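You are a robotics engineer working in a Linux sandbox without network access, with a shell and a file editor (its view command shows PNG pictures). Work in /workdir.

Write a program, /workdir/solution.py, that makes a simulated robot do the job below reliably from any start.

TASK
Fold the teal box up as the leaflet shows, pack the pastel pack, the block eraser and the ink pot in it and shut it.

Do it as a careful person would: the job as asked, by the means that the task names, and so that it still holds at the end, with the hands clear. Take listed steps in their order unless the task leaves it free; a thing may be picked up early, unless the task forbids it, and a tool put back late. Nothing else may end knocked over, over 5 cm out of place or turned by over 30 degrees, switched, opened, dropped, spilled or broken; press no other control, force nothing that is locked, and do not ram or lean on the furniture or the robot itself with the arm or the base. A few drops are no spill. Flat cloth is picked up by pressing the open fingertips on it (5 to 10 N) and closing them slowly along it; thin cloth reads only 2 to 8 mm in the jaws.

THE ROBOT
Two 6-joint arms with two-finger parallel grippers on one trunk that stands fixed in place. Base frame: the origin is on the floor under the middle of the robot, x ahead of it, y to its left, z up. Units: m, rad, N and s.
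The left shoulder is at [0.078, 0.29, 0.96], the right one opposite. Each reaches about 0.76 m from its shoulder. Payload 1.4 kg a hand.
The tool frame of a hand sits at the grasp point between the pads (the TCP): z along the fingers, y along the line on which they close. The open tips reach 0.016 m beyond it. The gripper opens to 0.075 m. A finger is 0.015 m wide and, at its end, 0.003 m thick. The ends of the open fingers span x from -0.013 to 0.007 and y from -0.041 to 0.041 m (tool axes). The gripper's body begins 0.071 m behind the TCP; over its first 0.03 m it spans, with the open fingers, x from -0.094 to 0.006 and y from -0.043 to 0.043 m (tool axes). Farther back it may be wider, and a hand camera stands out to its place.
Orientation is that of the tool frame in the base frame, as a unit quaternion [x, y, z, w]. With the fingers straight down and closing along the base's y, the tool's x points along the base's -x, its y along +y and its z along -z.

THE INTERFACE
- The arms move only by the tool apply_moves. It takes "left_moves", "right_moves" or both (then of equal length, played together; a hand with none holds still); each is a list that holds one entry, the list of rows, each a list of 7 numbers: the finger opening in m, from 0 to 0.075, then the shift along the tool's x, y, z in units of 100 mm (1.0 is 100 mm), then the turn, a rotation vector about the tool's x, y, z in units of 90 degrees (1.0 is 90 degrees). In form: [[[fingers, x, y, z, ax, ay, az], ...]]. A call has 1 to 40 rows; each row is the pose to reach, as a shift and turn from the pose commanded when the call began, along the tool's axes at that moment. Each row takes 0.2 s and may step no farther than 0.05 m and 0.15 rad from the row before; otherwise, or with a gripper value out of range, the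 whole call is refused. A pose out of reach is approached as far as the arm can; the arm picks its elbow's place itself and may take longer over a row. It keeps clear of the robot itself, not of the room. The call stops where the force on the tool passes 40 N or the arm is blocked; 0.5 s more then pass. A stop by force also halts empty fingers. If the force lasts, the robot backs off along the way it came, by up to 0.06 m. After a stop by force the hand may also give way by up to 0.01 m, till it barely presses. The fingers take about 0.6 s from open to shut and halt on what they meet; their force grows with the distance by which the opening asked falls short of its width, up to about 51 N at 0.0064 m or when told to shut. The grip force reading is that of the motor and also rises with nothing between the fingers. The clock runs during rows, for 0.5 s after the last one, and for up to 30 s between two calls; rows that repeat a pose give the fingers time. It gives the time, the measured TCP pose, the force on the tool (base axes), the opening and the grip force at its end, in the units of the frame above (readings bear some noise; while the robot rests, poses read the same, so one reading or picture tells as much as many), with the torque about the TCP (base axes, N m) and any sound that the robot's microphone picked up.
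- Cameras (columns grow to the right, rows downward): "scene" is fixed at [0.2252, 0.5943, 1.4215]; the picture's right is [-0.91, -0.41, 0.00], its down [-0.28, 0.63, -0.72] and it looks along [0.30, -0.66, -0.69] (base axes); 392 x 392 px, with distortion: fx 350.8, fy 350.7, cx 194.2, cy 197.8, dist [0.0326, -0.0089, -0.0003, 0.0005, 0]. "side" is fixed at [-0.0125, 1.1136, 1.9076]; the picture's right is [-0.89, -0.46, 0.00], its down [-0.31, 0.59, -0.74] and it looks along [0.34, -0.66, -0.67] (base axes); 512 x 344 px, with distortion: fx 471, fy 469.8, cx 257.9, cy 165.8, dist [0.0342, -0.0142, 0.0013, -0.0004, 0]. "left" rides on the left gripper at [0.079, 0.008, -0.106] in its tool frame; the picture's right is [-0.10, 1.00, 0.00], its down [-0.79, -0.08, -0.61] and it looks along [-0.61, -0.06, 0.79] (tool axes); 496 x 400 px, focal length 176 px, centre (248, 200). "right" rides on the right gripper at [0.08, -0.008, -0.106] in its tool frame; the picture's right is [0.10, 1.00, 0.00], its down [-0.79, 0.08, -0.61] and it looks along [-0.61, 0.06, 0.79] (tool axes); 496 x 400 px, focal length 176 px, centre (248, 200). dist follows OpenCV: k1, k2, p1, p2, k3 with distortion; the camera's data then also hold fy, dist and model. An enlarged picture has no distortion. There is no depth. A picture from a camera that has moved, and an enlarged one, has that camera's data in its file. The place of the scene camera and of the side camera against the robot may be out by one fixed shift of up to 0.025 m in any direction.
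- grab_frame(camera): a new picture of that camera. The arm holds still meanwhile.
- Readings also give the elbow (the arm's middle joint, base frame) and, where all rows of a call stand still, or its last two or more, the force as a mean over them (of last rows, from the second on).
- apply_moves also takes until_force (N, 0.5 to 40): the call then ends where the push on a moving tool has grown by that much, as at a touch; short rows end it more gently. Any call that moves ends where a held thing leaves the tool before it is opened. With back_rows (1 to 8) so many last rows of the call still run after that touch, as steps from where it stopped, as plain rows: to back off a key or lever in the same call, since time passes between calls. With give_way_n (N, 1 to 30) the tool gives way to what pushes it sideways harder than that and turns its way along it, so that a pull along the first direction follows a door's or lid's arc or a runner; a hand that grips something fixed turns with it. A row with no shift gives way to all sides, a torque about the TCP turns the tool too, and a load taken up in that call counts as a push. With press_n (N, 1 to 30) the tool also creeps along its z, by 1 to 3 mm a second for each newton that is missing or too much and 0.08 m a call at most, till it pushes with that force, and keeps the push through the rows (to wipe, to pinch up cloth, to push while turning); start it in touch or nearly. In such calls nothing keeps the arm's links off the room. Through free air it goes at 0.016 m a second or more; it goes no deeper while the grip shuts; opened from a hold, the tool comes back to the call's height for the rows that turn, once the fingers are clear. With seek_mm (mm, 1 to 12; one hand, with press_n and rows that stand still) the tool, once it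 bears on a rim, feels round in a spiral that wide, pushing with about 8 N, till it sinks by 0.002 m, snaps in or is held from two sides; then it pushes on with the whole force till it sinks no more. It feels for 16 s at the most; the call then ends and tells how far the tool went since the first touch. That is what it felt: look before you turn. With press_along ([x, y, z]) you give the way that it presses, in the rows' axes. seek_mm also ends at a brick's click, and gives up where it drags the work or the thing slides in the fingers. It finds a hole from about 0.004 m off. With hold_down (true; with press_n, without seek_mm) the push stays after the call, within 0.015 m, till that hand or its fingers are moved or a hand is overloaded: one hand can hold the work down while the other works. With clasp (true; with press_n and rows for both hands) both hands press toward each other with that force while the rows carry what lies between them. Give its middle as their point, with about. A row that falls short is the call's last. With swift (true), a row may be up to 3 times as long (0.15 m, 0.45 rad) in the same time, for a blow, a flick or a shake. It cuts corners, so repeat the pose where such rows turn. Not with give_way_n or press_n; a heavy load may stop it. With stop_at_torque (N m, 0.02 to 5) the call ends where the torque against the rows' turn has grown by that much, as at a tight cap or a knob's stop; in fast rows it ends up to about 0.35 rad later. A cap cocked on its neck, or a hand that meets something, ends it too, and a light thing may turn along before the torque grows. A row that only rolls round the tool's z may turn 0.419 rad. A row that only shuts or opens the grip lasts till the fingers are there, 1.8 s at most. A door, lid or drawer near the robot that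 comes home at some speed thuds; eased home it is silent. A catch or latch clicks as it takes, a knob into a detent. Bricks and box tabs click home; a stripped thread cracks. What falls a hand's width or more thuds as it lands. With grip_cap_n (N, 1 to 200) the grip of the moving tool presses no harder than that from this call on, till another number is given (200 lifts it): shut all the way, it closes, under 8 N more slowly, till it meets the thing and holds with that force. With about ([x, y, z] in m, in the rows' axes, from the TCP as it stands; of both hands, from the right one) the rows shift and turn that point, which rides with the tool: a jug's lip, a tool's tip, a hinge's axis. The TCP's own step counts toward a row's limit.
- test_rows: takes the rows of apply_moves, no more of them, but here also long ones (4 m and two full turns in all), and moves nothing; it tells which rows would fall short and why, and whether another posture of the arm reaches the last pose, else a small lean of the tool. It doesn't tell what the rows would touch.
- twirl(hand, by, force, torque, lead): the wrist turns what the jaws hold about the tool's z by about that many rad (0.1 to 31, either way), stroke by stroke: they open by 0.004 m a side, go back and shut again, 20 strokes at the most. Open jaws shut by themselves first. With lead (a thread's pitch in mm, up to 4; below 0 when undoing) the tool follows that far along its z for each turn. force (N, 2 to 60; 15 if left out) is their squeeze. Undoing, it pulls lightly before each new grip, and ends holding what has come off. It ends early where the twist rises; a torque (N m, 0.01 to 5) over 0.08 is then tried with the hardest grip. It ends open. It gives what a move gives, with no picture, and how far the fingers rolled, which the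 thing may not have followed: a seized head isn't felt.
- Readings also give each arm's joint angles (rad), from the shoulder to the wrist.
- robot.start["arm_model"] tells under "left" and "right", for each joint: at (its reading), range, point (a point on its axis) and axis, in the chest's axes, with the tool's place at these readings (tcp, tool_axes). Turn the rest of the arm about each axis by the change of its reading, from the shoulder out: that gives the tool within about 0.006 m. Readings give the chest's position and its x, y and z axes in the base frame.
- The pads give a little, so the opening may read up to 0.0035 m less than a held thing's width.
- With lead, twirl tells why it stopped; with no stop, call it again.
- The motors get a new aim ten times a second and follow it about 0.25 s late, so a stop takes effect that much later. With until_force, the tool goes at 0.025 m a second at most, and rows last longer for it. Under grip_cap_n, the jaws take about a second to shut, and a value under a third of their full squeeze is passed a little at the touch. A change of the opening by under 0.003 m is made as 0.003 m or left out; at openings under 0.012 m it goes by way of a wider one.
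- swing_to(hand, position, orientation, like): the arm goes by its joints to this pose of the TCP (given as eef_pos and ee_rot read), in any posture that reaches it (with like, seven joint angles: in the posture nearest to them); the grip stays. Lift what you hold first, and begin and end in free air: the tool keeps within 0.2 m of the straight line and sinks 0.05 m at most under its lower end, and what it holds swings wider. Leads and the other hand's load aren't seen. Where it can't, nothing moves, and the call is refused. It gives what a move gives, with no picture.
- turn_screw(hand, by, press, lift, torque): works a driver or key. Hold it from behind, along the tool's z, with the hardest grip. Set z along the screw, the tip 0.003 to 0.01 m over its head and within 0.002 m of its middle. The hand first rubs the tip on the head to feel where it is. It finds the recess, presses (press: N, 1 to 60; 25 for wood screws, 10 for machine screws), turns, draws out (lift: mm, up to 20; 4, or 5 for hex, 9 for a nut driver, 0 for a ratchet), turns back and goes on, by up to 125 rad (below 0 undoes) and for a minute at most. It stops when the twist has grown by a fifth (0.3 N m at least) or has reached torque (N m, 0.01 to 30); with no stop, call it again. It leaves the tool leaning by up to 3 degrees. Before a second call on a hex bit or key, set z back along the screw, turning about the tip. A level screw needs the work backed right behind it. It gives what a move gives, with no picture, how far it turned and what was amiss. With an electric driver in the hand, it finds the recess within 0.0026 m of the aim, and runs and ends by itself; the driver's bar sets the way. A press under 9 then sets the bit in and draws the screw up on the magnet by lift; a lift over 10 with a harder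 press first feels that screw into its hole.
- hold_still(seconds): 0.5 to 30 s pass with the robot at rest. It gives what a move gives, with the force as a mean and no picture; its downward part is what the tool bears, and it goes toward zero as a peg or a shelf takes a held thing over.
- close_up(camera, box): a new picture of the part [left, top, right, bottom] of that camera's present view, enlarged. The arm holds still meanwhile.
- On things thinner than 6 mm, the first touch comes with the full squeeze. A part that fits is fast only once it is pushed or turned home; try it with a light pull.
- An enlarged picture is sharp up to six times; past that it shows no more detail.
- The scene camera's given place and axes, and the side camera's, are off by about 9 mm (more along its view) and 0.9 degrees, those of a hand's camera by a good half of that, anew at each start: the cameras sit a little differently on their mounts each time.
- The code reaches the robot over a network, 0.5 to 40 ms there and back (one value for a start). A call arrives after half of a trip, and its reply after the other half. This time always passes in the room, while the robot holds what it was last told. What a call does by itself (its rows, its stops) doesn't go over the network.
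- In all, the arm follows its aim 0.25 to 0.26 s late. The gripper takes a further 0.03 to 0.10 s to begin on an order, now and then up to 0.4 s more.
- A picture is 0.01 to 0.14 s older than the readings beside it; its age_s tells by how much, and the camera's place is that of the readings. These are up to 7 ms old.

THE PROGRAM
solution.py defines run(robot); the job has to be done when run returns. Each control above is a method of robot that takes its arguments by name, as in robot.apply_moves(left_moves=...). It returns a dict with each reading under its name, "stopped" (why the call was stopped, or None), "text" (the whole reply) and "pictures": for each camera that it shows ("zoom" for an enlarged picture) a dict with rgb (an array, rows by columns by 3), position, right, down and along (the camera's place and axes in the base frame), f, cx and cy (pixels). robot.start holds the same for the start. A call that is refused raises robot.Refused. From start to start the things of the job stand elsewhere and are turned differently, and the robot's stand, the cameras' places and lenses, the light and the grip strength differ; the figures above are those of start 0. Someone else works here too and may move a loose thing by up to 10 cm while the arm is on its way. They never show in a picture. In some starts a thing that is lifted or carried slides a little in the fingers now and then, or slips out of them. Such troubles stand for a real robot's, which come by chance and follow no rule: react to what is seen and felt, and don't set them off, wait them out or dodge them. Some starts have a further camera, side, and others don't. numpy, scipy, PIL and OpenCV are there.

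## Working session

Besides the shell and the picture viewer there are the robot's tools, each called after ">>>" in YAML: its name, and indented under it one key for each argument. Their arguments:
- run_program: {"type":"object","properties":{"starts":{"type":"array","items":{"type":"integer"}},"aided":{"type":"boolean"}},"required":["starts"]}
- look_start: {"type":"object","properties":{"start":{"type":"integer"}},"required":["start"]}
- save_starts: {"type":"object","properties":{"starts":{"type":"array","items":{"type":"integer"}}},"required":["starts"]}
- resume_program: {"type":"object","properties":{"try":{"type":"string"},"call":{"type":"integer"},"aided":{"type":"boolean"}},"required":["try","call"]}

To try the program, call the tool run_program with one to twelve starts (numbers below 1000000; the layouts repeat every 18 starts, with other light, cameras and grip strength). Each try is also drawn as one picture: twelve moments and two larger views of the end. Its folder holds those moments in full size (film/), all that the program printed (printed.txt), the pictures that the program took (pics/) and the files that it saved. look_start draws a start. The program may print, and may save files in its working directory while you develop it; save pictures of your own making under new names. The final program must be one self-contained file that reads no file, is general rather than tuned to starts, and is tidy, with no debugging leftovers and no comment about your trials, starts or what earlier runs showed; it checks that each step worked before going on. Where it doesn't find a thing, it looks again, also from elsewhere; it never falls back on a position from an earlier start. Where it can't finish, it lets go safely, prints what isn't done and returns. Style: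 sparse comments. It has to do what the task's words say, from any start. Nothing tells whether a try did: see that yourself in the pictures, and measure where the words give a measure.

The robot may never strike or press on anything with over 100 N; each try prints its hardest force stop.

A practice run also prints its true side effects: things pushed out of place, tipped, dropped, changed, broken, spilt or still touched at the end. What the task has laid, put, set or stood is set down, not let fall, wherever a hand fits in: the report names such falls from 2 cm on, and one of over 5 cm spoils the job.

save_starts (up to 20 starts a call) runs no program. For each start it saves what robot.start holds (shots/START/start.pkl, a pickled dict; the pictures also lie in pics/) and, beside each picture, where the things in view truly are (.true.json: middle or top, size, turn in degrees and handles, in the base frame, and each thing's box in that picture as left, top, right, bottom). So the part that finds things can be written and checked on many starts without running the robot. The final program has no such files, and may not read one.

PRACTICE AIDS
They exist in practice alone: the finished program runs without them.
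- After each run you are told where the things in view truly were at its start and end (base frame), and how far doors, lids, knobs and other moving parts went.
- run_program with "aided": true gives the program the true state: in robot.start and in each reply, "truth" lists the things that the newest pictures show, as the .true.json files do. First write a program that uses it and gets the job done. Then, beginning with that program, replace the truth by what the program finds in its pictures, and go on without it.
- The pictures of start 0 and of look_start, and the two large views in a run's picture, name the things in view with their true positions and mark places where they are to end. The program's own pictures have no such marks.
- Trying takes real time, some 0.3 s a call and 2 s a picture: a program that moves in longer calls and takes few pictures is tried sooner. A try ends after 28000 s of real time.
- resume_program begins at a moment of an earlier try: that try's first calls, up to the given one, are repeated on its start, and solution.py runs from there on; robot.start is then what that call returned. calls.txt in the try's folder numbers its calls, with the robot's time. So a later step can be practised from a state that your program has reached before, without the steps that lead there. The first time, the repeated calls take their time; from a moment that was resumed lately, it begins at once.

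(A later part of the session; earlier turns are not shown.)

```bash
cd /workdir && sed -n 520,822p src/e_job.py; cat dev/m1.py; cat src/h_dev.py
```

```text
        def plans():
            for lead, last, tilt in itertools.product(range(0, 60, 4), (120,), (-12, -25)):
                poses = [backed(start(tilt, lead)), start(tilt, lead)]
                if hand.reaches(poses, margin=0.12):
                    for slide in 0, 0.03, 0.06:
                        if hand.reaches(poses + [pose(tilt, *a) for a in course(lead, last, slide)], margin=0.12):
                            yield tilt, lead, last, slide

        self.hands[-1].park()
        hand.finger = 0
        tilt, lead, last, slide = first(plans())
        log('plan flap', tilt, lead, last, slide)  #D
        self.straddle(hand, lambda: start(tilt, lead), 0.065)
        poses = [pose(tilt, *a) for a in course(lead, last, slide)]
        self.expect('back', 30, 0, 70)
        self.expect('lid', 8, 0, 40)
        self.expect('flap', 0.52 * last, 0, 110)
        say('straddled', hand)  #D
        hand.go(dict(gap=0.004, rows=8, push=-2 * UP))
        say('forked', hand)  #D
        for part in poses[:3], poses[3:6], poses[6:]:
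            hand.go(*trail(part, pace=0.01))
            say('rolled', hand)  #D
        self.call('hold_still', seconds=12)
        hand.go(*trail((pose(tilt, *a, slide) for a in np.linspace((12, 0, last), (30, 0, 0.52 * last), 4)), pace=0.012))
        self.withdraw(hand, 0.03, 0.06)
        self.state[:3] = apply(self.box(), slide * U)
        self.unsettle(0.015, 3)
        self.look(hand)

    def glance(self, hand, thing):
        """Looks for a thing, and at the box too where it shows."""
        view = self.picture(hand.name)
        fit = self.fit(hand, view)
        report(self, hand, view, fit)  #D
        if fit['hits'] > 60 and fit['share'] > 0.7:
            self.accept(fit)
        return self.spot(hand, view, thing)

    def find(self, thing):
        for s, x, y in (-1, 0.33, -0.12), (-1, 0.42, -0.18), (-1, 0.3, 0.07), (1, 0.3, 0.15), (1, 0.42, 0.22):
            hand = self.hands[s]
            self.hands[-s].park()
            hand.go(*hand.leave(), dict(q=hand.overhead(x, y), gap=0.075))
            if self.glance(hand, thing):
                return
        raise Trouble(f'the {thing.name} was not found')

    def hindrances(self, thing):
        tops = lattice(np.linspace(-0.5, 0.5, 5), np.linspace(-0.5, 0.5, 5), [1])
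        points = np.vstack([self.blank.cloud(self.angles), self.blank.surface(self.angles)] + [
            apply(self.lies(other), other.size * tops) for other in self.things if other is not thing and other.pose is not None])
        return points[points[:, 2] > 0.008]

    def drops(self, thing, points, grip):
        """Free places for a thing round its own in the box, with the hand's yaw and the room left to the fingers."""
        pitch, start, width = grip
        for shift, end in itertools.product(sorted(lattice((0, -0.009, 0.009), (0, -0.012, 0.012), [0]), key=norm),
                                            sorted(range(-30, 140, 15), key=lambda a: abs(a - 75))):
            T = frame(turn(UP, end - start) @ self.lies(thing)[:3, :3], thing.slot + shift)
            gaps = (abs(apply(np.linalg.inv(T), points)) - thing.size / 2)[:, :2].max(1)
            if gaps.min() > 0.005 and apply(T, thing.body)[:, 0].max() < 0.054:
                there = T[:3, 3] + 0.002 * UP
                yield there, end, spare(points, (there, turn(UP, end) @ self.facing(pitch)), width + 0.01)

    def carries(self, hand, thing):
        """Ways to lift a thing into the box: the hand's poses and the width gripped."""
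        T, points = self.lies(thing), self.hindrances(thing)
        here = T[:3, 3] + 0.002 * UP
        grips = [(pitch, wrap(bearing(*T[:2, 0]) + 90 * k - 45) + 45, thing.size[1 - k % 2])
                 for pitch in outward(4, -28, 40) for k in range(4) if thing.size[1 - k % 2] < 0.06]
        grips.sort(key=lambda g: abs(g[0]) + 0.1 * abs(g[1] - 45) + 600 * g[2])
        for need, (pitch, start, width) in itertools.product((0.005, 0), grips):
            pick = here, turn(UP, start) @ self.facing(pitch)
            if spare(points, pick, width + 0.018) < need or not hand.reaches([raised(pick, 0.06), pick], margin=0.14):
                continue
            for there, end, room in self.drops(thing, points, (pitch, start, width)):
                corner = vec(there[0], here[1], here[2])
                stations = (here, start), ((here + corner) / 2, (start + end) / 2), (corner, end), (there, end)
                over = [(p + 0.058 * UP, turn(UP, a) @ self.facing(pitch)) for p, a in stations]
                poses = [pick, *over, (there, over[-1][1])]
                if room > need and hand.solve(*over[-1], margin=0.14) is not None and min(
                        spare(points, pose, width + 0.01) for pose in over) > need and hand.reaches(poses, margin=0.14):
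                    yield poses, width

    def fetches(self, hand, thing):
        """Ways to slide a thing to a handier place: gripped if it is tall, else under the shut fingertips."""
        here, points, back = self.lies(thing)[:3, 3], self.hindrances(thing), np.linalg.inv(self.box())
        shoulder, tall = apply(back, hand.chain.point[0]), thing.size[2] > 0.025
        places = apply(back, lattice(np.arange(max(self.edge + 0.06, 0.3), 0.55, 0.015), np.arange(-0.3, 0.05, 0.015),
                                     [self.state[2]]))
        paths = np.linspace(here, places, 8)
        room = np.minimum(self.room(apply(self.box(), paths), but=thing), KDTree(points[:, :2]).query(paths[..., :2])[0])
        free = room.min(0) >= min(norm(thing.size[:2]) / 2, room[0, 0] - 0.003)
        merit = room[-1].clip(max=0.06) - 0.3 * abs(norm((places - shoulder)[:, :2]) - 0.4) - 0.1 * norm(places - here)
        heading, height = bearing(*(here - shoulder)[:2]), 0.016 if tall else thing.size[2]
        for i in [i for i in np.argsort(-merit) if free[i] and norm(places[i] - here) > 0.025][:40:4]:
            for pitch, swing, roll in itertools.product(outward(3, -36, 63), (0, -15, 15), [0] if tall else (-90, 90, 0)):
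                R = turn(UP, heading + swing) @ self.facing(pitch, roll)
                poses = [(p + height * UP, R) for p in np.linspace(here, places[i], 3)]
                way = [raised(poses[0], 0.025), *poses, raised(poses[-1], 0.025)]
                if min(spare(points, pose, 0.06 * tall) for pose in poses) > 0.004 and hand.reaches(way, margin=0.08):
                    yield poses, thing.size[0] * tall

    def handlings(self, hand, thing):
        return itertools.chain(self.carries(hand, thing), self.fetches(hand, thing))

    def hover(self, hand, thing):
        """Goes above a thing until a look from there bears the plan out."""
        poses = None
        for _ in range(4):
            if thing.pose is None:
                self.find(thing)
            self.hands[-hand.side].park()
            before, (poses, width) = poses, first(self.handlings(hand, thing))
            log('plan', thing.name, len(poses), mm([width]), *('%.0f/%.0f' % (bearing(*R[:2, 1]) - 90, np.degrees(np.arccos(-R[2, 2]))) for _, R in (poses[0], poses[-1])))  #D
            p, R = poses[0]
            near = before and norm(p - before[0][0]) < 0.025 and norm(R[:, 2] - before[0][1][:, 2]) < 0.5
            if not near or norm(rotvec(R.T @ before[0][1])) > 0.5:
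                hand.go(*hand.route(p + (hand.above(p, R, 0, None)[0] - p) * 0.4, R, 0.075))
            if near:
                return poses, width
            hand.settle()
            if not self.glance(hand, thing):
                thing.pose = poses = None
        raise Trouble(f'the {thing.name} was not reached')

    def pack(self):
        """Takes the next thing into the box, or at least nearer."""
        hand, loose = self.hands[-1], [thing for thing in self.things if not thing.packed]
        y = max([0.1] + [thing.pose[1, 3] + 0.15 for thing in loose if thing.pose is not None])
        self.berth(0.365, y + 0.03 * (self.setbacks % 3), -0.06, lattice([0, 0.1], [-0.125], [0]))
        hand.finger = 0
        thing = first(thing for thing in loose if thing.pose is None or any(self.handlings(hand, thing)))
        (pick, *way, put), width = self.hover(hand, thing)
        fetching = len(way) == 1
        gap = 0 if width == 0 else 0.07 if fetching else min(width + 0.022, 0.075)
        hand.go(*trail([raised(pick, thing.size[2] + 0.008 - pick[0][2])], gap=gap, pace=0.012))
        hand.settle(0.002)
        hand.go(*trail([pick], pace=0.008), dict(push=-(4 if width == 0 else 1.5 * (not fetching)) * UP, rows=2))
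        thing.pose = None
        if width:
            hand.go(dict(gap=width, grip=0, rows=9), grip_cap_n=8)
        say('took', hand)  #D
        if width == 0 or -0.006 < hand.opening - width < 0.016:
            if fetching:
                hand.go(*trail([*way, put], pace=0.01))
            else:
                hand.go(dict(push=ZERO), *trail(way[:1], pace=0.015), *trail(way[1:], pace=0.025))
                say('over', hand)  #D
                if hand.opening > width - 0.006:
                    self.look(hand)
                    hand.go(*trail(way[-1:]))
                    hand.settle(0.002)
                    hand.go(*trail([put], pace=0.008), dict(push=-2 * UP, rows=2))
        say('put', hand)  #D
        p, R = hand.goal
        hand.go(dict(gap=gap if fetching else width + 0.012, grip=None, rows=4), grip_cap_n=200)
        hand.go(dict(EASE, p=p + (0.025 if fetching else 0.055) * UP, pace=0.012))
        hand.go(*hand.leave(), dict(gap=0.075))
        self.glance(hand, thing)

    def lid_pose(self, back, lid, least=0):
        """The shut fingers' edge on the lid's corner, so aslant that it keeps the box down; at last their tip on the lid."""
        T = self.blank.frames({'back': back, 'lid': lid})['lid']
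        pitch = np.interp(back + lid, (50, 90, 130, 142, 159, 180), (least, 36, 48, 48, 25, 10))
        R = turn(V, -pitch) @ turn(U, -np.interp(lid, (15, 40), (25, 38))) @ self.facing()
        down = R[:, 2] / norm(R[::2, 2])
        down = down if back + lid < 90 + pitch else down[1] * V - T[:3, 0]
        return apply(T, vec(0.2265, 0.013, -HALF)) + 0.028 * down - 0.006 * R[:, 0], R

    def lower_lid(self):
        """The left hand pulls the lid over until the flap hangs above the front wall; the right one stops the box."""
        hand, helper = self.hands[1], self.hands[-1]
        R, stop = turn(V, -27) @ turn(U, 38) @ self.facing(0, 90), vec(-0.071, -0.028, 0.033)
        back, lid = self.angle('back'), self.angle('lid')

        def pose(total, least=0):
            return self.lid_pose(min(90, total - lid), max(lid, total - 90), least)

        def way(least):
            poses = [pose(total, least) for total in np.linspace(back + lid, max(90, back + lid), 8)]
            behind = poses[0][0] - 0.012 * poses[0][1][:, 0], poses[0][1]
            return [backed(behind, 0.05), behind] + poses

        hand.finger = 0
        hand.park()
        helper.go(*helper.route(stop + vec(-0.008, 0, 0.03), R, 0))
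        least = first(p for p in range(0, 30, 3) if hand.reaches(way(p), 0, 0.1))
        hand.go(*hand.route(*way(least)[0], 0))
        hand.settle()
        self.look(helper)
        helper.go(dict(p=stop - 0.006 * U, R=R, pace=0.01), dict(p=stop))
        helper.settle(0.002)
        stops = trail(way(least), pace=0.008)
        self.expect('back', 90, 25, 92)
        self.expect('lid', 69, 0, 92)
        hand.go(stops[1], dict(stops[2], pace=0.004, push=-U), *stops[3:])
        for p, R in (pose(total) for total in (102, 114, 126) if total > back + lid + 4):
            self.shove(hand, [p], 2, R=R)
            say('lid', hand, helper)  #D
        rest = [pose(total) for total in (138, 148, 155, 159) if total > back + lid]
        hand.go(*trail(rest, pace=0.006, bias=np.zeros(6), push=-1.5 * UP))
        for _ in range(3):
            say('69', hand, helper)  #D
            high = (hand.at - self.lid_pose(90, 69)[0]) @ turn(V, 21)[:, 2]
            if abs(high) < 0.002:
                break
            hand.go(dict(p=hand.goal[0] - high * UP))

    def cage(self, lid, pitch, gap, lift=0):
        """A stop for the right hand: its far finger on the lid, the near one before the flap."""
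        R = turn(V, -pitch) @ turn(U, 33) @ self.facing(0, 90)
        spot = apply(self.blank.frames({'back': 90, 'lid': lid})['lid'], vec(0.205, -0.055, -HALF))
        return dict(p=spot - 0.006 * R[:, 0] + lift * UP, R=R, gap=gap, pace=0.005)

    def tuck_flap(self):
        """The right hand takes the lid over and squeezes the flap in, against the left one behind the box."""
        hand, prop = self.hands[-1], self.hands[1]
        hand.finger, behind = -1, vec(0.0715, -0.04, 0.028)
        p = hand.goal[0]
        hand.go(dict(p=p - 0.01 * U), dict(p=p + vec(-0.012, -0.01, 0.06), pace=0.012), dict(self.cage(69, 10, 0.06, 0.012), pace=0.01))
        hand.settle(0.002)
        say('over', hand)  #D
        hand.go(dict(self.cage(69, 10, 0.06), push=-1.2 * UP))
        p = prop.goal[0]
        prop.go(dict(EASE, p=p + 0.025 * UP, pace=0.008), dict(p=behind + vec(0.012, 0, 0.06), R=turn(U, -35) @ self.facing()),
                dict(p=behind + 0.012 * U, pace=0.015), dict(p=behind, pace=0.004))
        prop.settle(0.002)
        hand.go(dict(bias=hand.catch_up()))
        say('caged', hand, prop)  #D
        hand.go(dict(self.cage(69, 12, 0.038), rows=4))
        say('touch', hand, prop)  #D
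        self.play({hand: [dict(self.cage(69, 36, 0.025), push=3 * U - 1.5 * UP, rows=8)], prop: [dict(push=-3 * U)]})
        for _ in range(3):
            say('tucked', hand, prop)  #D
            if (hand.goal[0] - hand.at + prop.at - prop.goal[0])[0] < 0.002:
                break
            self.play({hand: [dict(push=hand.push + U)], prop: [dict(push=prop.push - U)]})
        hand.go(dict(self.cage(75, 36, 0.024), push=hand.push - 1.0 * UP, pace=0.004))
        say('in', hand, prop)  #D
        self.play({hand: [dict(self.cage(78, 12, 0.024), push=-3 * UP, rows=6)], prop: [EASE]})
        say('upright', hand, prop)  #D
        for force in 2, 5, 9:
            hand.go(dict(self.cage(90, 0, 0.027), push=-force * UP, rows=3))
            say('press', hand, prop)  #D
            if hand.at[2] < 0.052:
                break
        prop.go(dict(p=behind + 0.012 * U), dict(p=behind + vec(0.02, 0, 0.07)))
        prop.park()
        self.call('hold_still', seconds=4)
        say('held', hand)  #D
        p = hand.goal[0]
        hand.go(dict(EASE, rows=3), dict(p=p + 0.02 * UP, pace=0.004), dict(p=p + vec(-0.02, 0, 0.12), pace=0.012))

    def shut(self):
        self.berth(0.365, 0.1, -0.06)
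        self.lower_lid()
        self.tuck_flap()
        self.hands[-1].park()
        self.expect('back', 87, 30, 92)
        self.expect('lid', 92, 30, 98)
        self.expect('flap', 87, 55, 92)
        self.unsettle(0.015, 6)
        hand = self.hands[1]
        hand.go(dict(q=hand.overhead(0.3, self.state[1] + 0.1), gap=0.075))
        self.look(hand)

    def fold_side(self, s):
        if self.angle(SIDES[-s] + 'side') > 60:
            self.berth(0.36 if self.ahead > 0 else 0.43, 0.11, -0.03, self.finger_room(s, 'side'))
        self.fold_up(s, 'side')

    def fold_wing(self, s):
        self.berth(0.312, 0.09, 0.005, self.finger_room(s, 'wing'))
        self.fold_up(s, 'wing')

    def steps(self):
        """What is to be done, how to tell that it is, and a step toward it."""
        def past(name, least):
            return lambda: self.angle(name) > least

        def berthed(step, *place):
            return lambda: (self.berth(*place), step())

        def cramped(s):
            return max(0, 0.005 - self.room(apply(self.box(), self.finger_room(s, 'side')), 0.025).min()), -s * self.ahead

        for s in sorted(SIDES, key=cramped):
            yield f'fold up the {SIDES[s]}side', past(SIDES[s] + 'side', 66), partial(self.fold_side, s)
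        yield 'turn the lid away', lambda: self.ahead > 0, self.turn_round
        for s, (e, ear) in itertools.product((-1, 1), ((1, 'back ear'), (-1, 'front ear'))):
            yield (f'fold in the {SIDES[s]}{ear}', past(SIDES[s] + ear, 76),
                   berthed(partial(self.fold_ear, s, e), 0.365, 0.11, -0.03))
        yield 'roll in the front wall', lambda: min(map(self.angle, ROLL)) > 83, self.fold_front
        for s in SIDES:
            yield f'fold in the {SIDES[s]}wing', past(SIDES[s] + 'wing', 85), partial(self.fold_wing, s)
        yield 'raise the back wall', past('back', 28), berthed(self.raise_back, 0.32, 0.1, -0.055)
        yield 'fold in the flap', past('flap', 48), berthed(self.fold_flap, 0.318, 0.1, 0)
        for count in 1, 2, 3:
            yield 'pack the things', lambda: sum(thing.packed for thing in self.things) >= count, self.pack
        yield 'shut the lid', lambda: self.angle('back') + self.angle('lid') > 168, self.shut
def main(robot):
    j = Job(robot); note(j, 'start', robot.start)
    j.begin()
    log('begun', mm(j.state[:3]), 'edge %.3f' % j.edge)
    for i, (what, done, step) in enumerate(j.steps()):
        j.achieve(what, done, step)
        mark(j, '%02d' % i)
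    j.let_go()
    j.call('hold_still', seconds=3)
    mark(j, 'end')
import pickle, time
np.set_printoptions(precision=3, suppress=True, linewidth=200)
class D: n = 0; ang = {}; said = {}; things = {}; box = None; t = 0; keep = True; verbose = False; trial = lambda part: {'side': (10, 11), 'wing': (15, 12), 'flap': (0, 18)}[part]
def log(*a):
    with open('log.txt', 'a') as f: print(*a, file=f)
NAMES = {'front wall': 'front', 'wall top': 'top', 'inner wall': 'inner', 'back wall': 'back', 'lid flap': 'flap', 'left lid wing': 'left wing', 'right lid wing': 'right wing'}
def short(k): return ''.join(w[0] for w in k.split()).upper() if ' ' in k else k
def ints(x): return ','.join('%d' % round(v) for v in x)
def mm(x): return ints(np.array(x) * 1e3)
KNOWN = ('t:', 'left_', 'right_', 'chest', 'left joints', 'right joints', 'truth', 'stops so')
def note(cell, control, r):
    D.n += control != 'start'; D.t = r.get('t', D.t)
    for t in r.get('truth', []):
        n = t['name']; D.things[n] = t
        if n == 'teal box': D.box = t
        elif 'now' in t: D.ang[NAMES.get(n[9:], n[9:])] = t['now']
    if control in ('apply_moves', 'hold_still', 'swing_to'):
        for l in r['text'].split('\n'):
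            if l.strip() and not l.startswith(KNOWN): log('   >>', D.n, l[:220])
def changes():
    out = []
    if D.box:
        b = (*D.box['centre'][:2], wrap(D.box['yaw'] + 90), D.box['tilt'])
        o = D.said.get('box')
        if o is None or (abs(np.subtract(b, o)) > [0.0015, 0.0015, 0.5, 0.5]).any(): out.append('box %.3f %.3f %.0f t%.0f' % b); D.said['box'] = b
    for k, a in D.ang.items():
        if abs(a - D.said.get(k, 0)) > 1: out.append('%s %.0f' % (short(k), a)); D.said[k] = a
    return ' '.join(out)
def say(tag, *hands):
    log(D.n, tag, ' '.join('%s@%s e%s f%s g%.0f' % (h.name[0], mm(h.at), mm(h.at - h.goal[0]), ints(h.feel()), h.opening * 1e3) for h in hands), '|', changes())
def seen(cell, hand, view):
    if D.keep: pickle.dump(dict(state=snapshot(cell), hand=hand.side, rgb=view.rgb, f=view.focal, c=view.centre, truth=dict(D.ang)), open('look_%03d.pkl' % D.n, 'wb'))
def overlay(cell, hand, view, fit, k=2):
    im = cv2.resize(view.rgb[..., ::-1].copy(), None, fx=k, fy=k, interpolation=cv2.INTER_CUBIC)
    _, _, P, W = cell.blank.outline(cell.camera(hand, fit['x']), fit['angles'], view.focal); u, n, off, usable, found = view.edges(P, W, 3)
    for p, a, b, o in zip(u, usable, found, off):
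        if abs(p).max() < 2000: cv2.circle(im, tuple(np.round(((p + 0.5) * k - 0.5) * 16).astype(int).tolist()), 20, (0, 255, 255) if b and abs(o) < 1.5 else (0, 0, 255) if a else (255, 0, 255), -1, cv2.LINE_AA, 4)
    return im
def report(cell, hand, view, fit, *more):
    cv2.imwrite('fit_%03d.jpg' % D.n, overlay(cell, hand, view, fit))
    bad = ['%s %.0f(%.0f)' % (short(k), a, D.ang.get(k, np.nan)) for k, a in fit['angles'].items() if not abs(a - D.ang.get(k, -99)) < 2.5]
    log(D.n, 'look', hand.name[0], fit['hits'], '%.2f' % fit['share'], *bad, *more, '|', changes())
def truly(thing):
    t = D.things.get(thing.name)
    if not t or not D.box: return None
    a = D.box['yaw'] + 90
    return np.r_[(turn(UP, -a) @ (np.array(t['centre']) - D.box['centre']))[:2], t['yaw'] - a, t['centre'][2] - 0.74, t.get('tilt', 0)]
def spotted(cell, hand, view, thing, match, pose):
    out = ''
    if pose is not None:
        T = np.linalg.inv(cell.box()) @ pose; t = truly(thing)
        out = mm(T[:2, 3]) + ',%.0f' % bearing(*T[:2, 0])
        if t is not None: out += ' err %s,%.0f' % (mm(T[:2, 3] - t[:2]), wrap(bearing(*T[:2, 0]) - t[2], 90 if thing.name == 'ink pot' else 180)) + (' TILT %.0f' % t[4] if t[4] > 3 else '')
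    if D.keep: pickle.dump(dict(state=snapshot(cell), hand=hand.side, rgb=view.rgb, f=view.focal, c=view.centre, truth=truly(thing), name=thing.name), open('spot_%03d.pkl' % D.n, 'wb'))
    log(D.n, 'spot', hand.name[0], thing.name.split()[1], '%.2f' % match, out)
def snapshot(cell):
    return dict(cell={k: v for k, v in vars(cell).items() if k not in ('robot', 'hands', 'blank', 'things')}, things=[(t.pose, t.packed) for t in cell.things], hands={s: {k: v for k, v in vars(h).items() if k != 'cell'} | {'chain': vars(h.chain)} for s, h in cell.hands.items()}, D=dict(n=D.n, ang=D.ang))
def mark(cell, tag):
    pickle.dump(snapshot(cell), open('state_%s.pkl' % tag, 'wb')); log('MARK', tag, D.n, 't%.0f' % D.t, {short(k): round(v) for k, v in D.ang.items() if abs(v) > 1})
def restore(cls, robot, d):
    cell = cls(type('R', (), dict(start=pickle.load(open('/workdir/shots/0/start.pkl', 'rb'))))); vars(cell).update(d['cell']); cell.robot, cell.hands = robot, {}
    for t, p in zip(cell.things, d.get('things', [])): t.pose, t.packed = p
    for s, v in d['hands'].items():
        h = cell.hands[s] = Hand.__new__(Hand); vars(h).update(v); h.cell = cell; h.chain = Chain.__new__(Chain); vars(h.chain).update(v['chain'])
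    for h in cell.hands.values(): h.looked_from = np.resize(np.r_[h.looked_from, ZERO], 9)
    D.n = d['D']['n']; D.ang = dict(d['D']['ang'])
    return cell
def load(cls, robot, *paths):
    ds = [pickle.load(open('/workdir/runs/' + p, 'rb')) for p in paths]
    ds = [d.get('state', d) for d in ds]
    d = min(ds, key=lambda d: norm(d['hands'][1]['tool'][:3, 3] - robot.start['left_eef_pos']) + norm(d['hands'][-1]['tool'][:3, 3] - robot.start['right_eef_pos']))
    cell = restore(cls, robot, d); note(cell, 'start', robot.start); return cell
def guarded(main):
    def run(robot):
        try: main(robot)
        except Trouble as e: log('TROUBLE', e, D.n, changes())
        except Exception:
            import traceback; log(traceback.format_exc()[-900:])
    return run
```

>>> run_program:
  starts: [1,2,3,4,5,6,8,9,10,11,12,13]
  aided: true

```text
start 1: the program ran to its end; ended at 656 s after 346 calls; force stops 0; side effects: kit box lid is still touched; picture: runs/059_start1/film.png
truly, at the start (base frame, m): teal box middle [0.458, 0.07, 0.741], turned -98.0 degrees; pastel pack middle [0.592, -0.158, 0.748], turned 8.0 degrees; teal box inside top [0.459, 0.07, 0.743], turned -98.0 degrees; block eraser middle [0.444, -0.137, 0.748], turned -69.0 degrees; ink pot middle [0.689, -0.136, 0.755], turned -34.0 degrees; teal box inner wall middle [0.324, 0.088, 0.741], turned to 0.0 degrees (shut 90.0, open 0.0); teal box wall top middle [0.348, 0.085, 0.741], turned to -0.0 degrees (shut 90.0, open 0.0); teal box front wall middle [0.373, 0.081, 0.741], turned to -0.0 degrees (shut 90.0, open 0.0); teal box left front ear middle [0.387, 0.204, 0.741], turned to -0.0 degrees (shut 90.0, open 0.0); teal box right front ear middle [0.354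, -0.04, 0.741], turned to -0.0 degrees (shut 90.0, open 0.0); teal box right side middle [0.441, -0.052, 0.741], turned to 0.0 degrees (shut 90.0, open 0.0); teal box left side middle [0.474, 0.192, 0.741], turned to 0.0 degrees (shut 90.0, open 0.0); teal box right back ear middle [0.526, -0.063, 0.741], turned to 0.0 degrees (shut 90.0, open 0.0); teal box back wall middle [0.543, 0.059, 0.741], turned to -0.0 degrees (shut 90.0, open 0.0); teal box left back ear middle [0.558, 0.181, 0.741], turned to 0.0 degrees (shut 90.0, open 0.0); teal box right lid wing middle [0.61, -0.064, 0.741], turned to 0.0 degrees (shut 90.0, open 0.0)
truly, at the end (base frame, m): teal box middle [0.315, 0.096, 0.742], turned -88.0 degrees; pastel pack middle [0.592, -0.158, 0.748], turned 8.0 degrees; teal box inside top [0.317, 0.096, 0.743], turned -88.0 degrees; block eraser middle [0.444, -0.137, 0.748], turned -69.0 degrees; ink pot middle [0.689, -0.136, 0.755], turned -34.0 degrees; teal box left lid wing middle [0.481, 0.199, 0.757], turned to 87.2 degrees (shut 90.0, open 0.0); teal box lid middle [0.481, 0.101, 0.741], turned to 0.1 degrees (shut 90.0, open 0.0); teal box right lid wing middle [0.487, -0.011, 0.742], turned to 0.0 degrees (shut 90.0, open 0.0); teal box back wall middle [0.401, 0.099, 0.742], turned to -0.1 degrees (shut 90.0, open 0.0); teal box lid flap middle [0.557, 0.104, 0.741], turned to 0.1 degrees (shut 90.0, open 0.0); teal box left back ear middle [0.375, 0.176, 0.763], turned to 86.6 degrees (shut 90.0, open 0.0); teal box right back ear middle [0.381, 0.021, 0.763], turned to 82.6 degrees (shut 90.0, open 0.0); teal box right side middle [0.318, -0.005, 0.763], turned to 89.1 degrees (shut 90.0, open 0.0); teal box left side middle [0.312, 0.198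, 0.763], turned to 89.1 degrees (shut 90.0, open 0.0); folded red t-shirt middle [0.495, 0.37, 0.771], turned -89.0 degrees; teal box right front ear middle [0.256, 0.02, 0.763], turned to 89.5 degrees (shut 90.0, open 0.0)
truly, parts that move: teal box inner wall turns from 90 (shut) to 0 (open) degrees: 0 at the start, 0 to 110.4 on the way, 91.1 at the end; teal box wall top turns from 90 (shut) to 0 (open) degrees: -0 at the start, -0 to 95.4 on the way, 87.9 at the end; teal box front wall turns from 90 (shut) to 0 (open) degrees: -0 at the start, -0 to 91.4 on the way, 89.3 at the end; teal box left front ear turns from 90 (shut) to 0 (open) degrees: -0 at the start, -0 to 146.1 on the way, 89.5 at the end; teal box right front ear turns from 90 (shut) to 0 (open) degrees: -0 at the start, -1.3 to 144.3 on the way, 89.5 at the end; teal box right side turns from 90 (shut) to 0 (open) degrees: 0 at the start, 0 to 134.8 on the way, 89.1 at the end; teal box left side turns from 90 (shut) to 0 (open) degrees: 0 at the start, 0 to 133.5 on the way, 89.1 at the end; teal box right back ear turns from 90 (shut) to 0 (open) degrees: 0 at the start, -1.2 to 143.5 on the way, 82.6 at the end

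start 2: the program ran to its end; ended at 1073 s after 507 calls; force stops 0; side effects: ink pot was dropped, not set down; ink pot was let fall 11 cm into its place; picture: runs/059_start2/film.png
truly, at the start (base frame, m): teal box middle [0.408, 0.099, 0.741], turned -61.0 degrees; pastel pack middle [0.295, -0.119, 0.748], turned -59.0 degrees; teal box inside top [0.41, 0.1, 0.743], turned -61.0 degrees; block eraser middle [0.523, -0.106, 0.748], turned -145.0 degrees; ink pot middle [0.588, -0.108, 0.755], turned -59.0 degrees; teal box left front ear middle [0.271, 0.163, 0.741], turned to -0.0 degrees (shut 90.0, open 0.0); teal box front wall middle [0.334, 0.057, 0.741], turned to -0.0 degrees (shut 90.0, open 0.0); teal box left side middle [0.348, 0.206, 0.741], turned to 0.0 degrees (shut 90.0, open 0.0); teal box wall top middle [0.312, 0.045, 0.741], turned to -0.0 degrees (shut 90.0, open 0.0); teal box inner wall middle [0.291, 0.033, 0.741], turned to 0.0 degrees (shut 90.0, open 0.0); teal box left back ear middle [0.422, 0.248, 0.741], turned to 0.0 degrees (shut 90.0, open 0.0); teal box back wall middle [0.483, 0.141, 0.741], turned to -0.0 degrees (shut 90.0, open 0.0); teal box right front ear middle [0.392, -0.051, 0.741], turned to -0.0 degrees (shut 90.0, open 0.0); teal box right side middle [0.469, -0.008, 0.741], turned to 0.0 degrees (shut 90.0, open 0.0); teal box left lid wing middle [0.5, 0.28, 0.741], turned to 0.0 degrees (shut 90.0, open 0.0); teal box lid middle [0.553, 0.181, 0.741], turned to -0.0 degrees (shut 90.0, open 0.0)
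truly, at the end (base frame, m): teal box middle [0.376, 0.187, 0.741], turned -91.0 degrees; pastel pack middle [0.375, 0.14, 0.751], turned -17.0 degrees; teal box inside top [0.378, 0.187, 0.743], turned -91.0 degrees; block eraser middle [0.406, 0.214, 0.751], turned 164.0 degrees; ink pot middle [0.345, 0.179, 0.76], turned 179.0 degrees; teal box left front ear middle [0.316, 0.262, 0.763], turned to 89.5 degrees (shut 90.0, open 0.0); teal box left side middle [0.378, 0.289, 0.763], turned to 89.5 degrees (shut 90.0, open 0.0); folded red t-shirt middle [0.445, 0.42, 0.771], turned -89.0 degrees; folded red t-shirt middle [0.455, 0.425, 0.75], turned -91.0 degrees; teal box wall top middle [0.315, 0.188, 0.785], turned to 85.6 degrees (shut 90.0, open 0.0); teal box left back ear middle [0.44, 0.263, 0.763], turned to 85.9 degrees (shut 90.0, open 0.0); teal box left lid wing middle [0.514, 0.282, 0.819], turned to 87.4 degrees (shut 90.0, open 0.0); teal box front wall middle [0.312, 0.188, 0.763], turned to 89.3 degrees (shut 90.0, open 0.0); teal box inner wall middle [0.319, 0.188, 0.764], turned to 93.4 degrees (shut 90.0, open 0.0); teal box back wall middle [0.457, 0.186, 0.755], turned to 38.9 degrees (shut 90.0, open 0.0); teal box right front ear middle [0.314, 0.113, 0.764], turned to 89.5 degrees (shut 90.0, open 0.0)
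truly, parts that move: teal box left front ear turns from 90 (shut) to 0 (open) degrees: -0 at the start, -1.9 to 149.2 on the way, 89.5 at the end; teal box front wall turns from 90 (shut) to 0 (open) degrees: -0 at the start, -0 to 91.5 on the way, 89.3 at the end; teal box left side turns from 90 (shut) to 0 (open) degrees: 0 at the start, 0 to 135.3 on the way, 89.5 at the end; teal box wall top turns from 90 (shut) to 0 (open) degrees: -0 at the start, -0 to 94.6 on the way, 85.6 at the end; teal box inner wall turns from 90 (shut) to 0 (open) degrees: 0 at the start, 0 to 107.5 on the way, 93.4 at the end; teal box left back ear turns from 90 (shut) to 0 (open) degrees: 0 at the start, -1.9 to 146 on the way, 85.9 at the end; teal box back wall turns from 90 (shut) to 0 (open) degrees: -0 at the start, -0.6 to 86.7 on the way, 38.9 at the end; teal box right front ear turns from 90 (shut) to 0 (open) degrees: -0 at the start, -2.6 to 148.4 on the way, 89.5 at the end

start 3: the program ran to its end; ended at 899 s after 443 calls; force stops 0; side effects: none; picture: runs/059_start3/film.png
truly, at the start (base frame, m): teal box middle [0.388, 0.128, 0.741], turned -123.0 degrees; pastel pack middle [0.601, -0.08, 0.75], turned 126.0 degrees; teal box inside top [0.39, 0.127, 0.743], turned -123.0 degrees; block eraser middle [0.405, -0.102, 0.748], turned 88.0 degrees; ink pot middle [0.501, -0.127, 0.755], turned 72.0 degrees; teal box right front ear middle [0.247, 0.074, 0.741], turned to 0.0 degrees (shut 90.0, open 0.0); teal box right side middle [0.321, 0.025, 0.741], turned to 0.0 degrees (shut 90.0, open 0.0); teal box front wall middle [0.317, 0.175, 0.741], turned to 0.0 degrees (shut 90.0, open 0.0); teal box wall top middle [0.296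, 0.189, 0.741], turned to 0.0 degrees (shut 90.0, open 0.0); teal box inner wall middle [0.275, 0.202, 0.741], turned to 0.0 degrees (shut 90.0, open 0.0); teal box right back ear middle [0.392, -0.021, 0.741], turned to 0.0 degrees (shut 90.0, open 0.0); teal box right lid wing middle [0.468, -0.059, 0.741], turned to 0.0 degrees (shut 90.0, open 0.0); teal box back wall middle [0.46, 0.081, 0.742], turned to 0.0 degrees (shut 90.0, open 0.0); teal box left front ear middle [0.382, 0.279, 0.741], turned to -0.0 degrees (shut 90.0, open 0.0); teal box left side middle [0.456, 0.231, 0.741], turned to -0.0 degrees (shut 90.0, open 0.0); teal box lid middle [0.527, 0.037, 0.741], turned to -0.0 degrees (shut 90.0, open 0.0)
truly, at the end (base frame, m): teal box middle [0.354, 0.091, 0.741], turned -90.0 degrees; pastel pack middle [0.352, 0.042, 0.751], turned 165.0 degrees; teal box inside top [0.355, 0.091, 0.743], turned -90.0 degrees; block eraser middle [0.379, 0.108, 0.751], turned 164.0 degrees; ink pot middle [0.327, 0.134, 0.758], turned -30.0 degrees; folded red t-shirt middle [0.445, 0.42, 0.771], turned -89.0 degrees; folded red t-shirt middle [0.455, 0.425, 0.75], turned -91.0 degrees; teal box left lid wing middle [0.358, 0.189, 0.77], turned to 87.4 degrees (shut 90.0, open 0.0); teal box left side middle [0.354, 0.193, 0.763], turned to 89.6 degrees (shut 90.0, open 0.0); teal box left front ear middle [0.293, 0.166, 0.763], turned to 89.5 degrees (shut 90.0, open 0.0); teal box left back ear middle [0.415, 0.169, 0.763], turned to 89.3 degrees (shut 90.0, open 0.0); teal box wall top middle [0.293, 0.091, 0.785], turned to 87.8 degrees (shut 90.0, open 0.0); teal box lid middle [0.361, 0.091, 0.786], turned to 91.8 degrees (shut 90.0, open 0.0); teal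 box lid flap middle [0.301, 0.091, 0.77], turned to 87.5 degrees (shut 90.0, open 0.0); teal box inner wall middle [0.296, 0.091, 0.764], turned to 91.3 degrees (shut 90.0, open 0.0); teal box front wall middle [0.289, 0.091, 0.763], turned to 89.3 degrees (shut 90.0, open 0.0)
truly, parts that move: teal box right front ear turns from 90 (shut) to 0 (open) degrees: 0 at the start, -2.8 to 144.2 on the way, 89.5 at the end; teal box right side turns from 90 (shut) to 0 (open) degrees: 0 at the start, 0 to 135.7 on the way, 89 at the end; teal box front wall turns from 90 (shut) to 0 (open) degrees: 0 at the start, 0 to 91.5 on the way, 89.3 at the end; teal box wall top turns from 90 (shut) to 0 (open) degrees: 0 at the start, 0 to 94.3 on the way, 87.8 at the end; teal box inner wall turns from 90 (shut) to 0 (open) degrees: 0 at the start, 0 to 110.7 on the way, 91.3 at the end; teal box right back ear turns from 90 (shut) to 0 (open) degrees: 0 at the start, -2.7 to 146.9 on the way, 89.3 at the end; teal box right lid wing turns from 90 (shut) to 0 (open) degrees: 0 at the start, 0 to 161.9 on the way, 96.6 at the end; teal box back wall turns from 90 (shut) to 0 (open) degrees: 0 at the start, -0.5 to 90.6 on the way, 87 at the end

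start 4: the program ran to its end; ended at 1144 s after 569 calls; force stops 0; side effects: none; picture: runs/059_start4/film.png
truly, at the start (base frame, m): teal box middle [0.5, 0.12, 0.741], turned -74.0 degrees; pastel pack middle [0.429, -0.11, 0.748], turned -114.0 degrees; teal box inside top [0.501, 0.12, 0.743], turned -74.0 degrees; block eraser middle [0.705, -0.044, 0.748], turned -92.0 degrees; ink pot middle [0.622, -0.057, 0.755], turned -64.0 degrees; teal box right front ear middle [0.448, -0.023, 0.741], turned to -0.0 degrees (shut 90.0, open 0.0); teal box inner wall middle [0.37, 0.083, 0.741], turned to 0.0 degrees (shut 90.0, open 0.0); teal box left front ear middle [0.382, 0.214, 0.741], turned to -0.0 degrees (shut 90.0, open 0.0); teal box wall top middle [0.393, 0.09, 0.741], turned to -0.0 degrees (shut 90.0, open 0.0); teal box front wall middle [0.417, 0.096, 0.741], turned to -0.0 degrees (shut 90.0, open 0.0); teal box right side middle [0.533, 0.001, 0.741], turned to 0.0 degrees (shut 90.0, open 0.0); teal box left side middle [0.466, 0.238, 0.741], turned to 0.0 degrees (shut 90.0, open 0.0); teal box right back ear middle [0.615, 0.024, 0.741], turned to 0.0 degrees (shut 90.0, open 0.0); teal box left back ear middle [0.548, 0.261, 0.741], turned to 0.0 degrees (shut 90.0, open 0.0); teal box back wall middle [0.582, 0.143, 0.741], turned to -0.0 degrees (shut 90.0, open 0.0); folded red t-shirt middle [0.545, 0.42, 0.771], turned -89.0 degrees
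truly, at the end (base frame, m): teal box middle [0.39, 0.107, 0.741], turned -91.0 degrees; pastel pack middle [0.374, 0.061, 0.751], turned -91.0 degrees; teal box inside top [0.392, 0.107, 0.743], turned -91.0 degrees; block eraser middle [0.396, -0.097, 0.748], turned -97.0 degrees; ink pot middle [0.394, 0.155, 0.758], turned -108.0 degrees; teal box right side middle [0.388, 0.006, 0.763], turned to 89.6 degrees (shut 90.0, open 0.0); teal box right lid wing middle [0.528, 0.008, 0.816], turned to 94.3 degrees (shut 90.0, open 0.0); teal box right back ear middle [0.45, 0.029, 0.763], turned to 87.4 degrees (shut 90.0, open 0.0); teal box right front ear middle [0.328, 0.034, 0.763], turned to 89.5 degrees (shut 90.0, open 0.0); teal box wall top middle [0.329, 0.109, 0.785], turned to 88.3 degrees (shut 90.0, open 0.0); teal box inner wall middle [0.333, 0.109, 0.764], turned to 90.8 degrees (shut 90.0, open 0.0); teal box front wall middle [0.326, 0.109, 0.763], turned to 89.3 degrees (shut 90.0, open 0.0); teal box back wall middle [0.472, 0.106, 0.754], turned to 36.3 degrees (shut 90.0, open 0.0); teal box lid middle [0.537, 0.104, 0.801], turned to -0.6 degrees (shut 90.0, open 0.0); teal box lid flap middle [0.582, 0.103, 0.853], turned to 64.5 degrees (shut 90.0, open 0.0); teal box left side middle [0.392, 0.209, 0.763], turned to 89.0 degrees (shut 90.0, open 0.0)
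truly, parts that move: teal box right front ear turns from 90 (shut) to 0 (open) degrees: -0 at the start, -2.7 to 144 on the way, 89.5 at the end; teal box inner wall turns from 90 (shut) to 0 (open) degrees: 0 at the start, 0 to 109.9 on the way, 90.8 at the end; teal box left front ear turns from 90 (shut) to 0 (open) degrees: -0 at the start, -0 to 145.8 on the way, 89.5 at the end; teal box wall top turns from 90 (shut) to 0 (open) degrees: -0 at the start, -0 to 97.7 on the way, 88.3 at the end; teal box front wall turns from 90 (shut) to 0 (open) degrees: -0 at the start, -0.1 to 91.5 on the way, 89.3 at the end; teal box right side turns from 90 (shut) to 0 (open) degrees: 0 at the start, 0 to 135.7 on the way, 89.6 at the end; teal box left side turns from 90 (shut) to 0 (open) degrees: 0 at the start, 0 to 132 on the way, 89 at the end; teal box right back ear turns from 90 (shut) to 0 (open) degrees: 0 at the start, -2.7 to 148.3 on the way, 87.4 at the end

start 5: the program ran to its end; ended at 1141 s after 592 calls; force stops 0; side effects: none; picture: runs/059_start5/film.png
truly, at the start (base frame, m): teal box middle [0.379, 0.108, 0.741], turned -84.0 degrees; pastel pack middle [0.395, -0.077, 0.748], turned 130.0 degrees; teal box inside top [0.38, 0.108, 0.743], turned -84.0 degrees; block eraser middle [0.549, -0.085, 0.748], turned 147.0 degrees; ink pot middle [0.652, -0.001, 0.755], turned 108.0 degrees; teal box left side middle [0.365, 0.23, 0.741], turned to 0.0 degrees (shut 90.0, open 0.0); teal box left front ear middle [0.278, 0.22, 0.741], turned to -0.0 degrees (shut 90.0, open 0.0); teal box front wall middle [0.294, 0.098, 0.741], turned to -0.0 degrees (shut 90.0, open 0.0); teal box left back ear middle [0.45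, 0.239, 0.741], turned to 0.0 degrees (shut 90.0, open 0.0); teal box wall top middle [0.269, 0.095, 0.741], turned to -0.0 degrees (shut 90.0, open 0.0); teal box back wall middle [0.464, 0.117, 0.741], turned to -0.0 degrees (shut 90.0, open 0.0); teal box inner wall middle [0.245, 0.093, 0.741], turned to -0.0 degrees (shut 90.0, open 0.0); teal box left lid wing middle [0.534, 0.238, 0.741], turned to 0.0 degrees (shut 90.0, open 0.0); teal box right side middle [0.392, -0.015, 0.741], turned to 0.0 degrees (shut 90.0, open 0.0); teal box lid middle [0.544, 0.126, 0.741], turned to -0.0 degrees (shut 90.0, open 0.0); teal box right front ear middle [0.305, -0.024, 0.741], turned to -0.0 degrees (shut 90.0, open 0.0)
truly, at the end (base frame, m): teal box middle [0.349, 0.109, 0.741], turned -89.0 degrees; pastel pack middle [0.341, 0.065, 0.751], turned 91.0 degrees; teal box inside top [0.351, 0.109, 0.743], turned -89.0 degrees; block eraser middle [0.366, 0.131, 0.751], turned 108.0 degrees; ink pot middle [0.329, 0.156, 0.758], turned -165.0 degrees; teal box left lid wing middle [0.351, 0.206, 0.769], turned to 88.7 degrees (shut 90.0, open 0.0); teal box left side middle [0.347, 0.21, 0.763], turned to 89.8 degrees (shut 90.0, open 0.0); teal box left front ear middle [0.286, 0.182, 0.763], turned to 89.5 degrees (shut 90.0, open 0.0); folded red t-shirt middle [0.495, 0.471, 0.771], turned -89.0 degrees; teal box left back ear middle [0.408, 0.187, 0.763], turned to 89.3 degrees (shut 90.0, open 0.0); folded red t-shirt middle [0.505, 0.475, 0.75], turned -91.0 degrees; teal box wall top middle [0.288, 0.107, 0.785], turned to 87.9 degrees (shut 90.0, open 0.0); teal box lid middle [0.356, 0.109, 0.785], turned to 92.6 degrees (shut 90.0, open 0.0); teal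 box lid flap middle [0.296, 0.108, 0.768], turned to 86.8 degrees (shut 90.0, open 0.0); teal box front wall middle [0.284, 0.107, 0.763], turned to 89.3 degrees (shut 90.0, open 0.0); teal box inner wall middle [0.292, 0.107, 0.764], turned to 91.1 degrees (shut 90.0, open 0.0)
truly, parts that move: teal box left side turns from 90 (shut) to 0 (open) degrees: 0 at the start, 0 to 135.2 on the way, 89.8 at the end; teal box left front ear turns from 90 (shut) to 0 (open) degrees: -0 at the start, -1.9 to 144.2 on the way, 89.5 at the end; teal box front wall turns from 90 (shut) to 0 (open) degrees: -0 at the start, -0 to 91.4 on the way, 89.3 at the end; teal box left back ear turns from 90 (shut) to 0 (open) degrees: 0 at the start, -1.9 to 146.7 on the way, 89.3 at the end; teal box wall top turns from 90 (shut) to 0 (open) degrees: -0 at the start, -0 to 97.9 on the way, 87.9 at the end; teal box back wall turns from 90 (shut) to 0 (open) degrees: -0 at the start, -0.6 to 90.6 on the way, 87 at the end; teal box inner wall turns from 90 (shut) to 0 (open) degrees: -0 at the start, -0.1 to 110.8 on the way, 91.1 at the end; teal box left lid wing turns from 90 (shut) to 0 (open) degrees: 0 at the start, 0 to 149.3 on the way, 88.7 at the end

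start 6: the program ran to its end; ended at 927 s after 452 calls; force stops 0; side effects: none; picture: runs/059_start6/film.png
truly, at the start (base frame, m): teal box middle [0.417, 0.035, 0.741], turned -59.0 degrees; pastel pack middle [0.273, -0.193, 0.748], turned 177.0 degrees; teal box inside top [0.419, 0.035, 0.743], turned -59.0 degrees; block eraser middle [0.384, -0.196, 0.748], turned 89.0 degrees; ink pot middle [0.57, -0.221, 0.755], turned 40.0 degrees; teal box left front ear middle [0.279, 0.095, 0.741], turned to -0.0 degrees (shut 90.0, open 0.0); teal box left side middle [0.354, 0.14, 0.741], turned to 0.0 degrees (shut 90.0, open 0.0); teal box front wall middle [0.343, -0.009, 0.741], turned to -0.0 degrees (shut 90.0, open 0.0); teal box wall top middle [0.322, -0.022, 0.741], turned to -0.0 degrees (shut 90.0, open 0.0); teal box inner wall middle [0.301, -0.035, 0.741], turned to 0.0 degrees (shut 90.0, open 0.0); teal box left back ear middle [0.427, 0.184, 0.741], turned to 0.0 degrees (shut 90.0, open 0.0); teal box right front ear middle [0.405, -0.116, 0.741], turned to -0.0 degrees (shut 90.0, open 0.0); teal box back wall middle [0.491, 0.079, 0.741], turned to -0.0 degrees (shut 90.0, open 0.0); teal box right side middle [0.48, -0.071, 0.741], turned to 0.0 degrees (shut 90.0, open 0.0); folded red t-shirt middle [0.395, 0.32, 0.771], turned -89.0 degrees; teal box left lid wing middle [0.504, 0.218, 0.741], turned to 0.0 degrees (shut 90.0, open 0.0)
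truly, at the end (base frame, m): teal box middle [0.364, 0.095, 0.741], turned -90.0 degrees; pastel pack middle [0.362, 0.049, 0.751], turned 165.0 degrees; teal box inside top [0.366, 0.095, 0.743], turned -90.0 degrees; block eraser middle [0.394, 0.122, 0.751], turned 165.0 degrees; ink pot middle [0.348, 0.136, 0.758], turned 90.0 degrees; folded red t-shirt middle [0.395, 0.327, 0.771], turned -89.0 degrees; folded red t-shirt middle [0.405, 0.326, 0.75], turned -91.0 degrees; teal box left lid wing middle [0.369, 0.192, 0.769], turned to 88.1 degrees (shut 90.0, open 0.0); teal box left side middle [0.364, 0.196, 0.763], turned to 89.3 degrees (shut 90.0, open 0.0); teal box left front ear middle [0.303, 0.17, 0.763], turned to 89.5 degrees (shut 90.0, open 0.0); painting t-shirt middle [0.467, 0.574, 0.766], its own corners (two of the hem, then the upper outer ends) [[0.485, 0.566, 0.741], [0.451, 0.625, 0.741], [0.429, 0.661, 0.745], [0.533, 0.501, 0.741]], the middle of its top edge [0.467, 0.689, 0.741], 24% lying open; teal box left back ear middle [0.425, 0.172, 0.763], turned to 89.3 degrees (shut 90.0, open 0.0); teal box wall top middle [0.303, 0.095, 0.785], turned to 84.8 degrees (shut 90.0, open 0.0); teal box lid flap middle [0.311, 0.095, 0.768], turned to 86.9 degrees (shut 90.0, open 0.0); teal box lid middle [0.371, 0.095, 0.785], turned to 92.4 degrees (shut 90.0, open 0.0); teal box inner wall middle [0.307, 0.095, 0.764], turned to 94.3 degrees (shut 90.0, open 0.0)
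truly, parts that move: teal box left front ear turns from 90 (shut) to 0 (open) degrees: -0 at the start, -0 to 144.1 on the way, 89.5 at the end; teal box left side turns from 90 (shut) to 0 (open) degrees: 0 at the start, 0 to 133.1 on the way, 89.3 at the end; teal box front wall turns from 90 (shut) to 0 (open) degrees: -0 at the start, -0 to 91.5 on the way, 89.3 at the end; teal box wall top turns from 90 (shut) to 0 (open) degrees: -0 at the start, -0 to 93.2 on the way, 84.8 at the end; teal box inner wall turns from 90 (shut) to 0 (open) degrees: 0 at the start, 0 to 109.8 on the way, 94.3 at the end; teal box left back ear turns from 90 (shut) to 0 (open) degrees: 0 at the start, 0 to 147.4 on the way, 89.3 at the end; teal box right front ear turns from 90 (shut) to 0 (open) degrees: -0 at the start, -0.9 to 144.2 on the way, 89.5 at the end; teal box back wall turns from 90 (shut) to 0 (open) degrees: -0 at the start, -0.6 to 90.6 on the way, 87 at the end

start 8: the program ran to its end; ended at 949 s after 469 calls; force stops 0; side effects: none; picture: runs/059_start8/film.png
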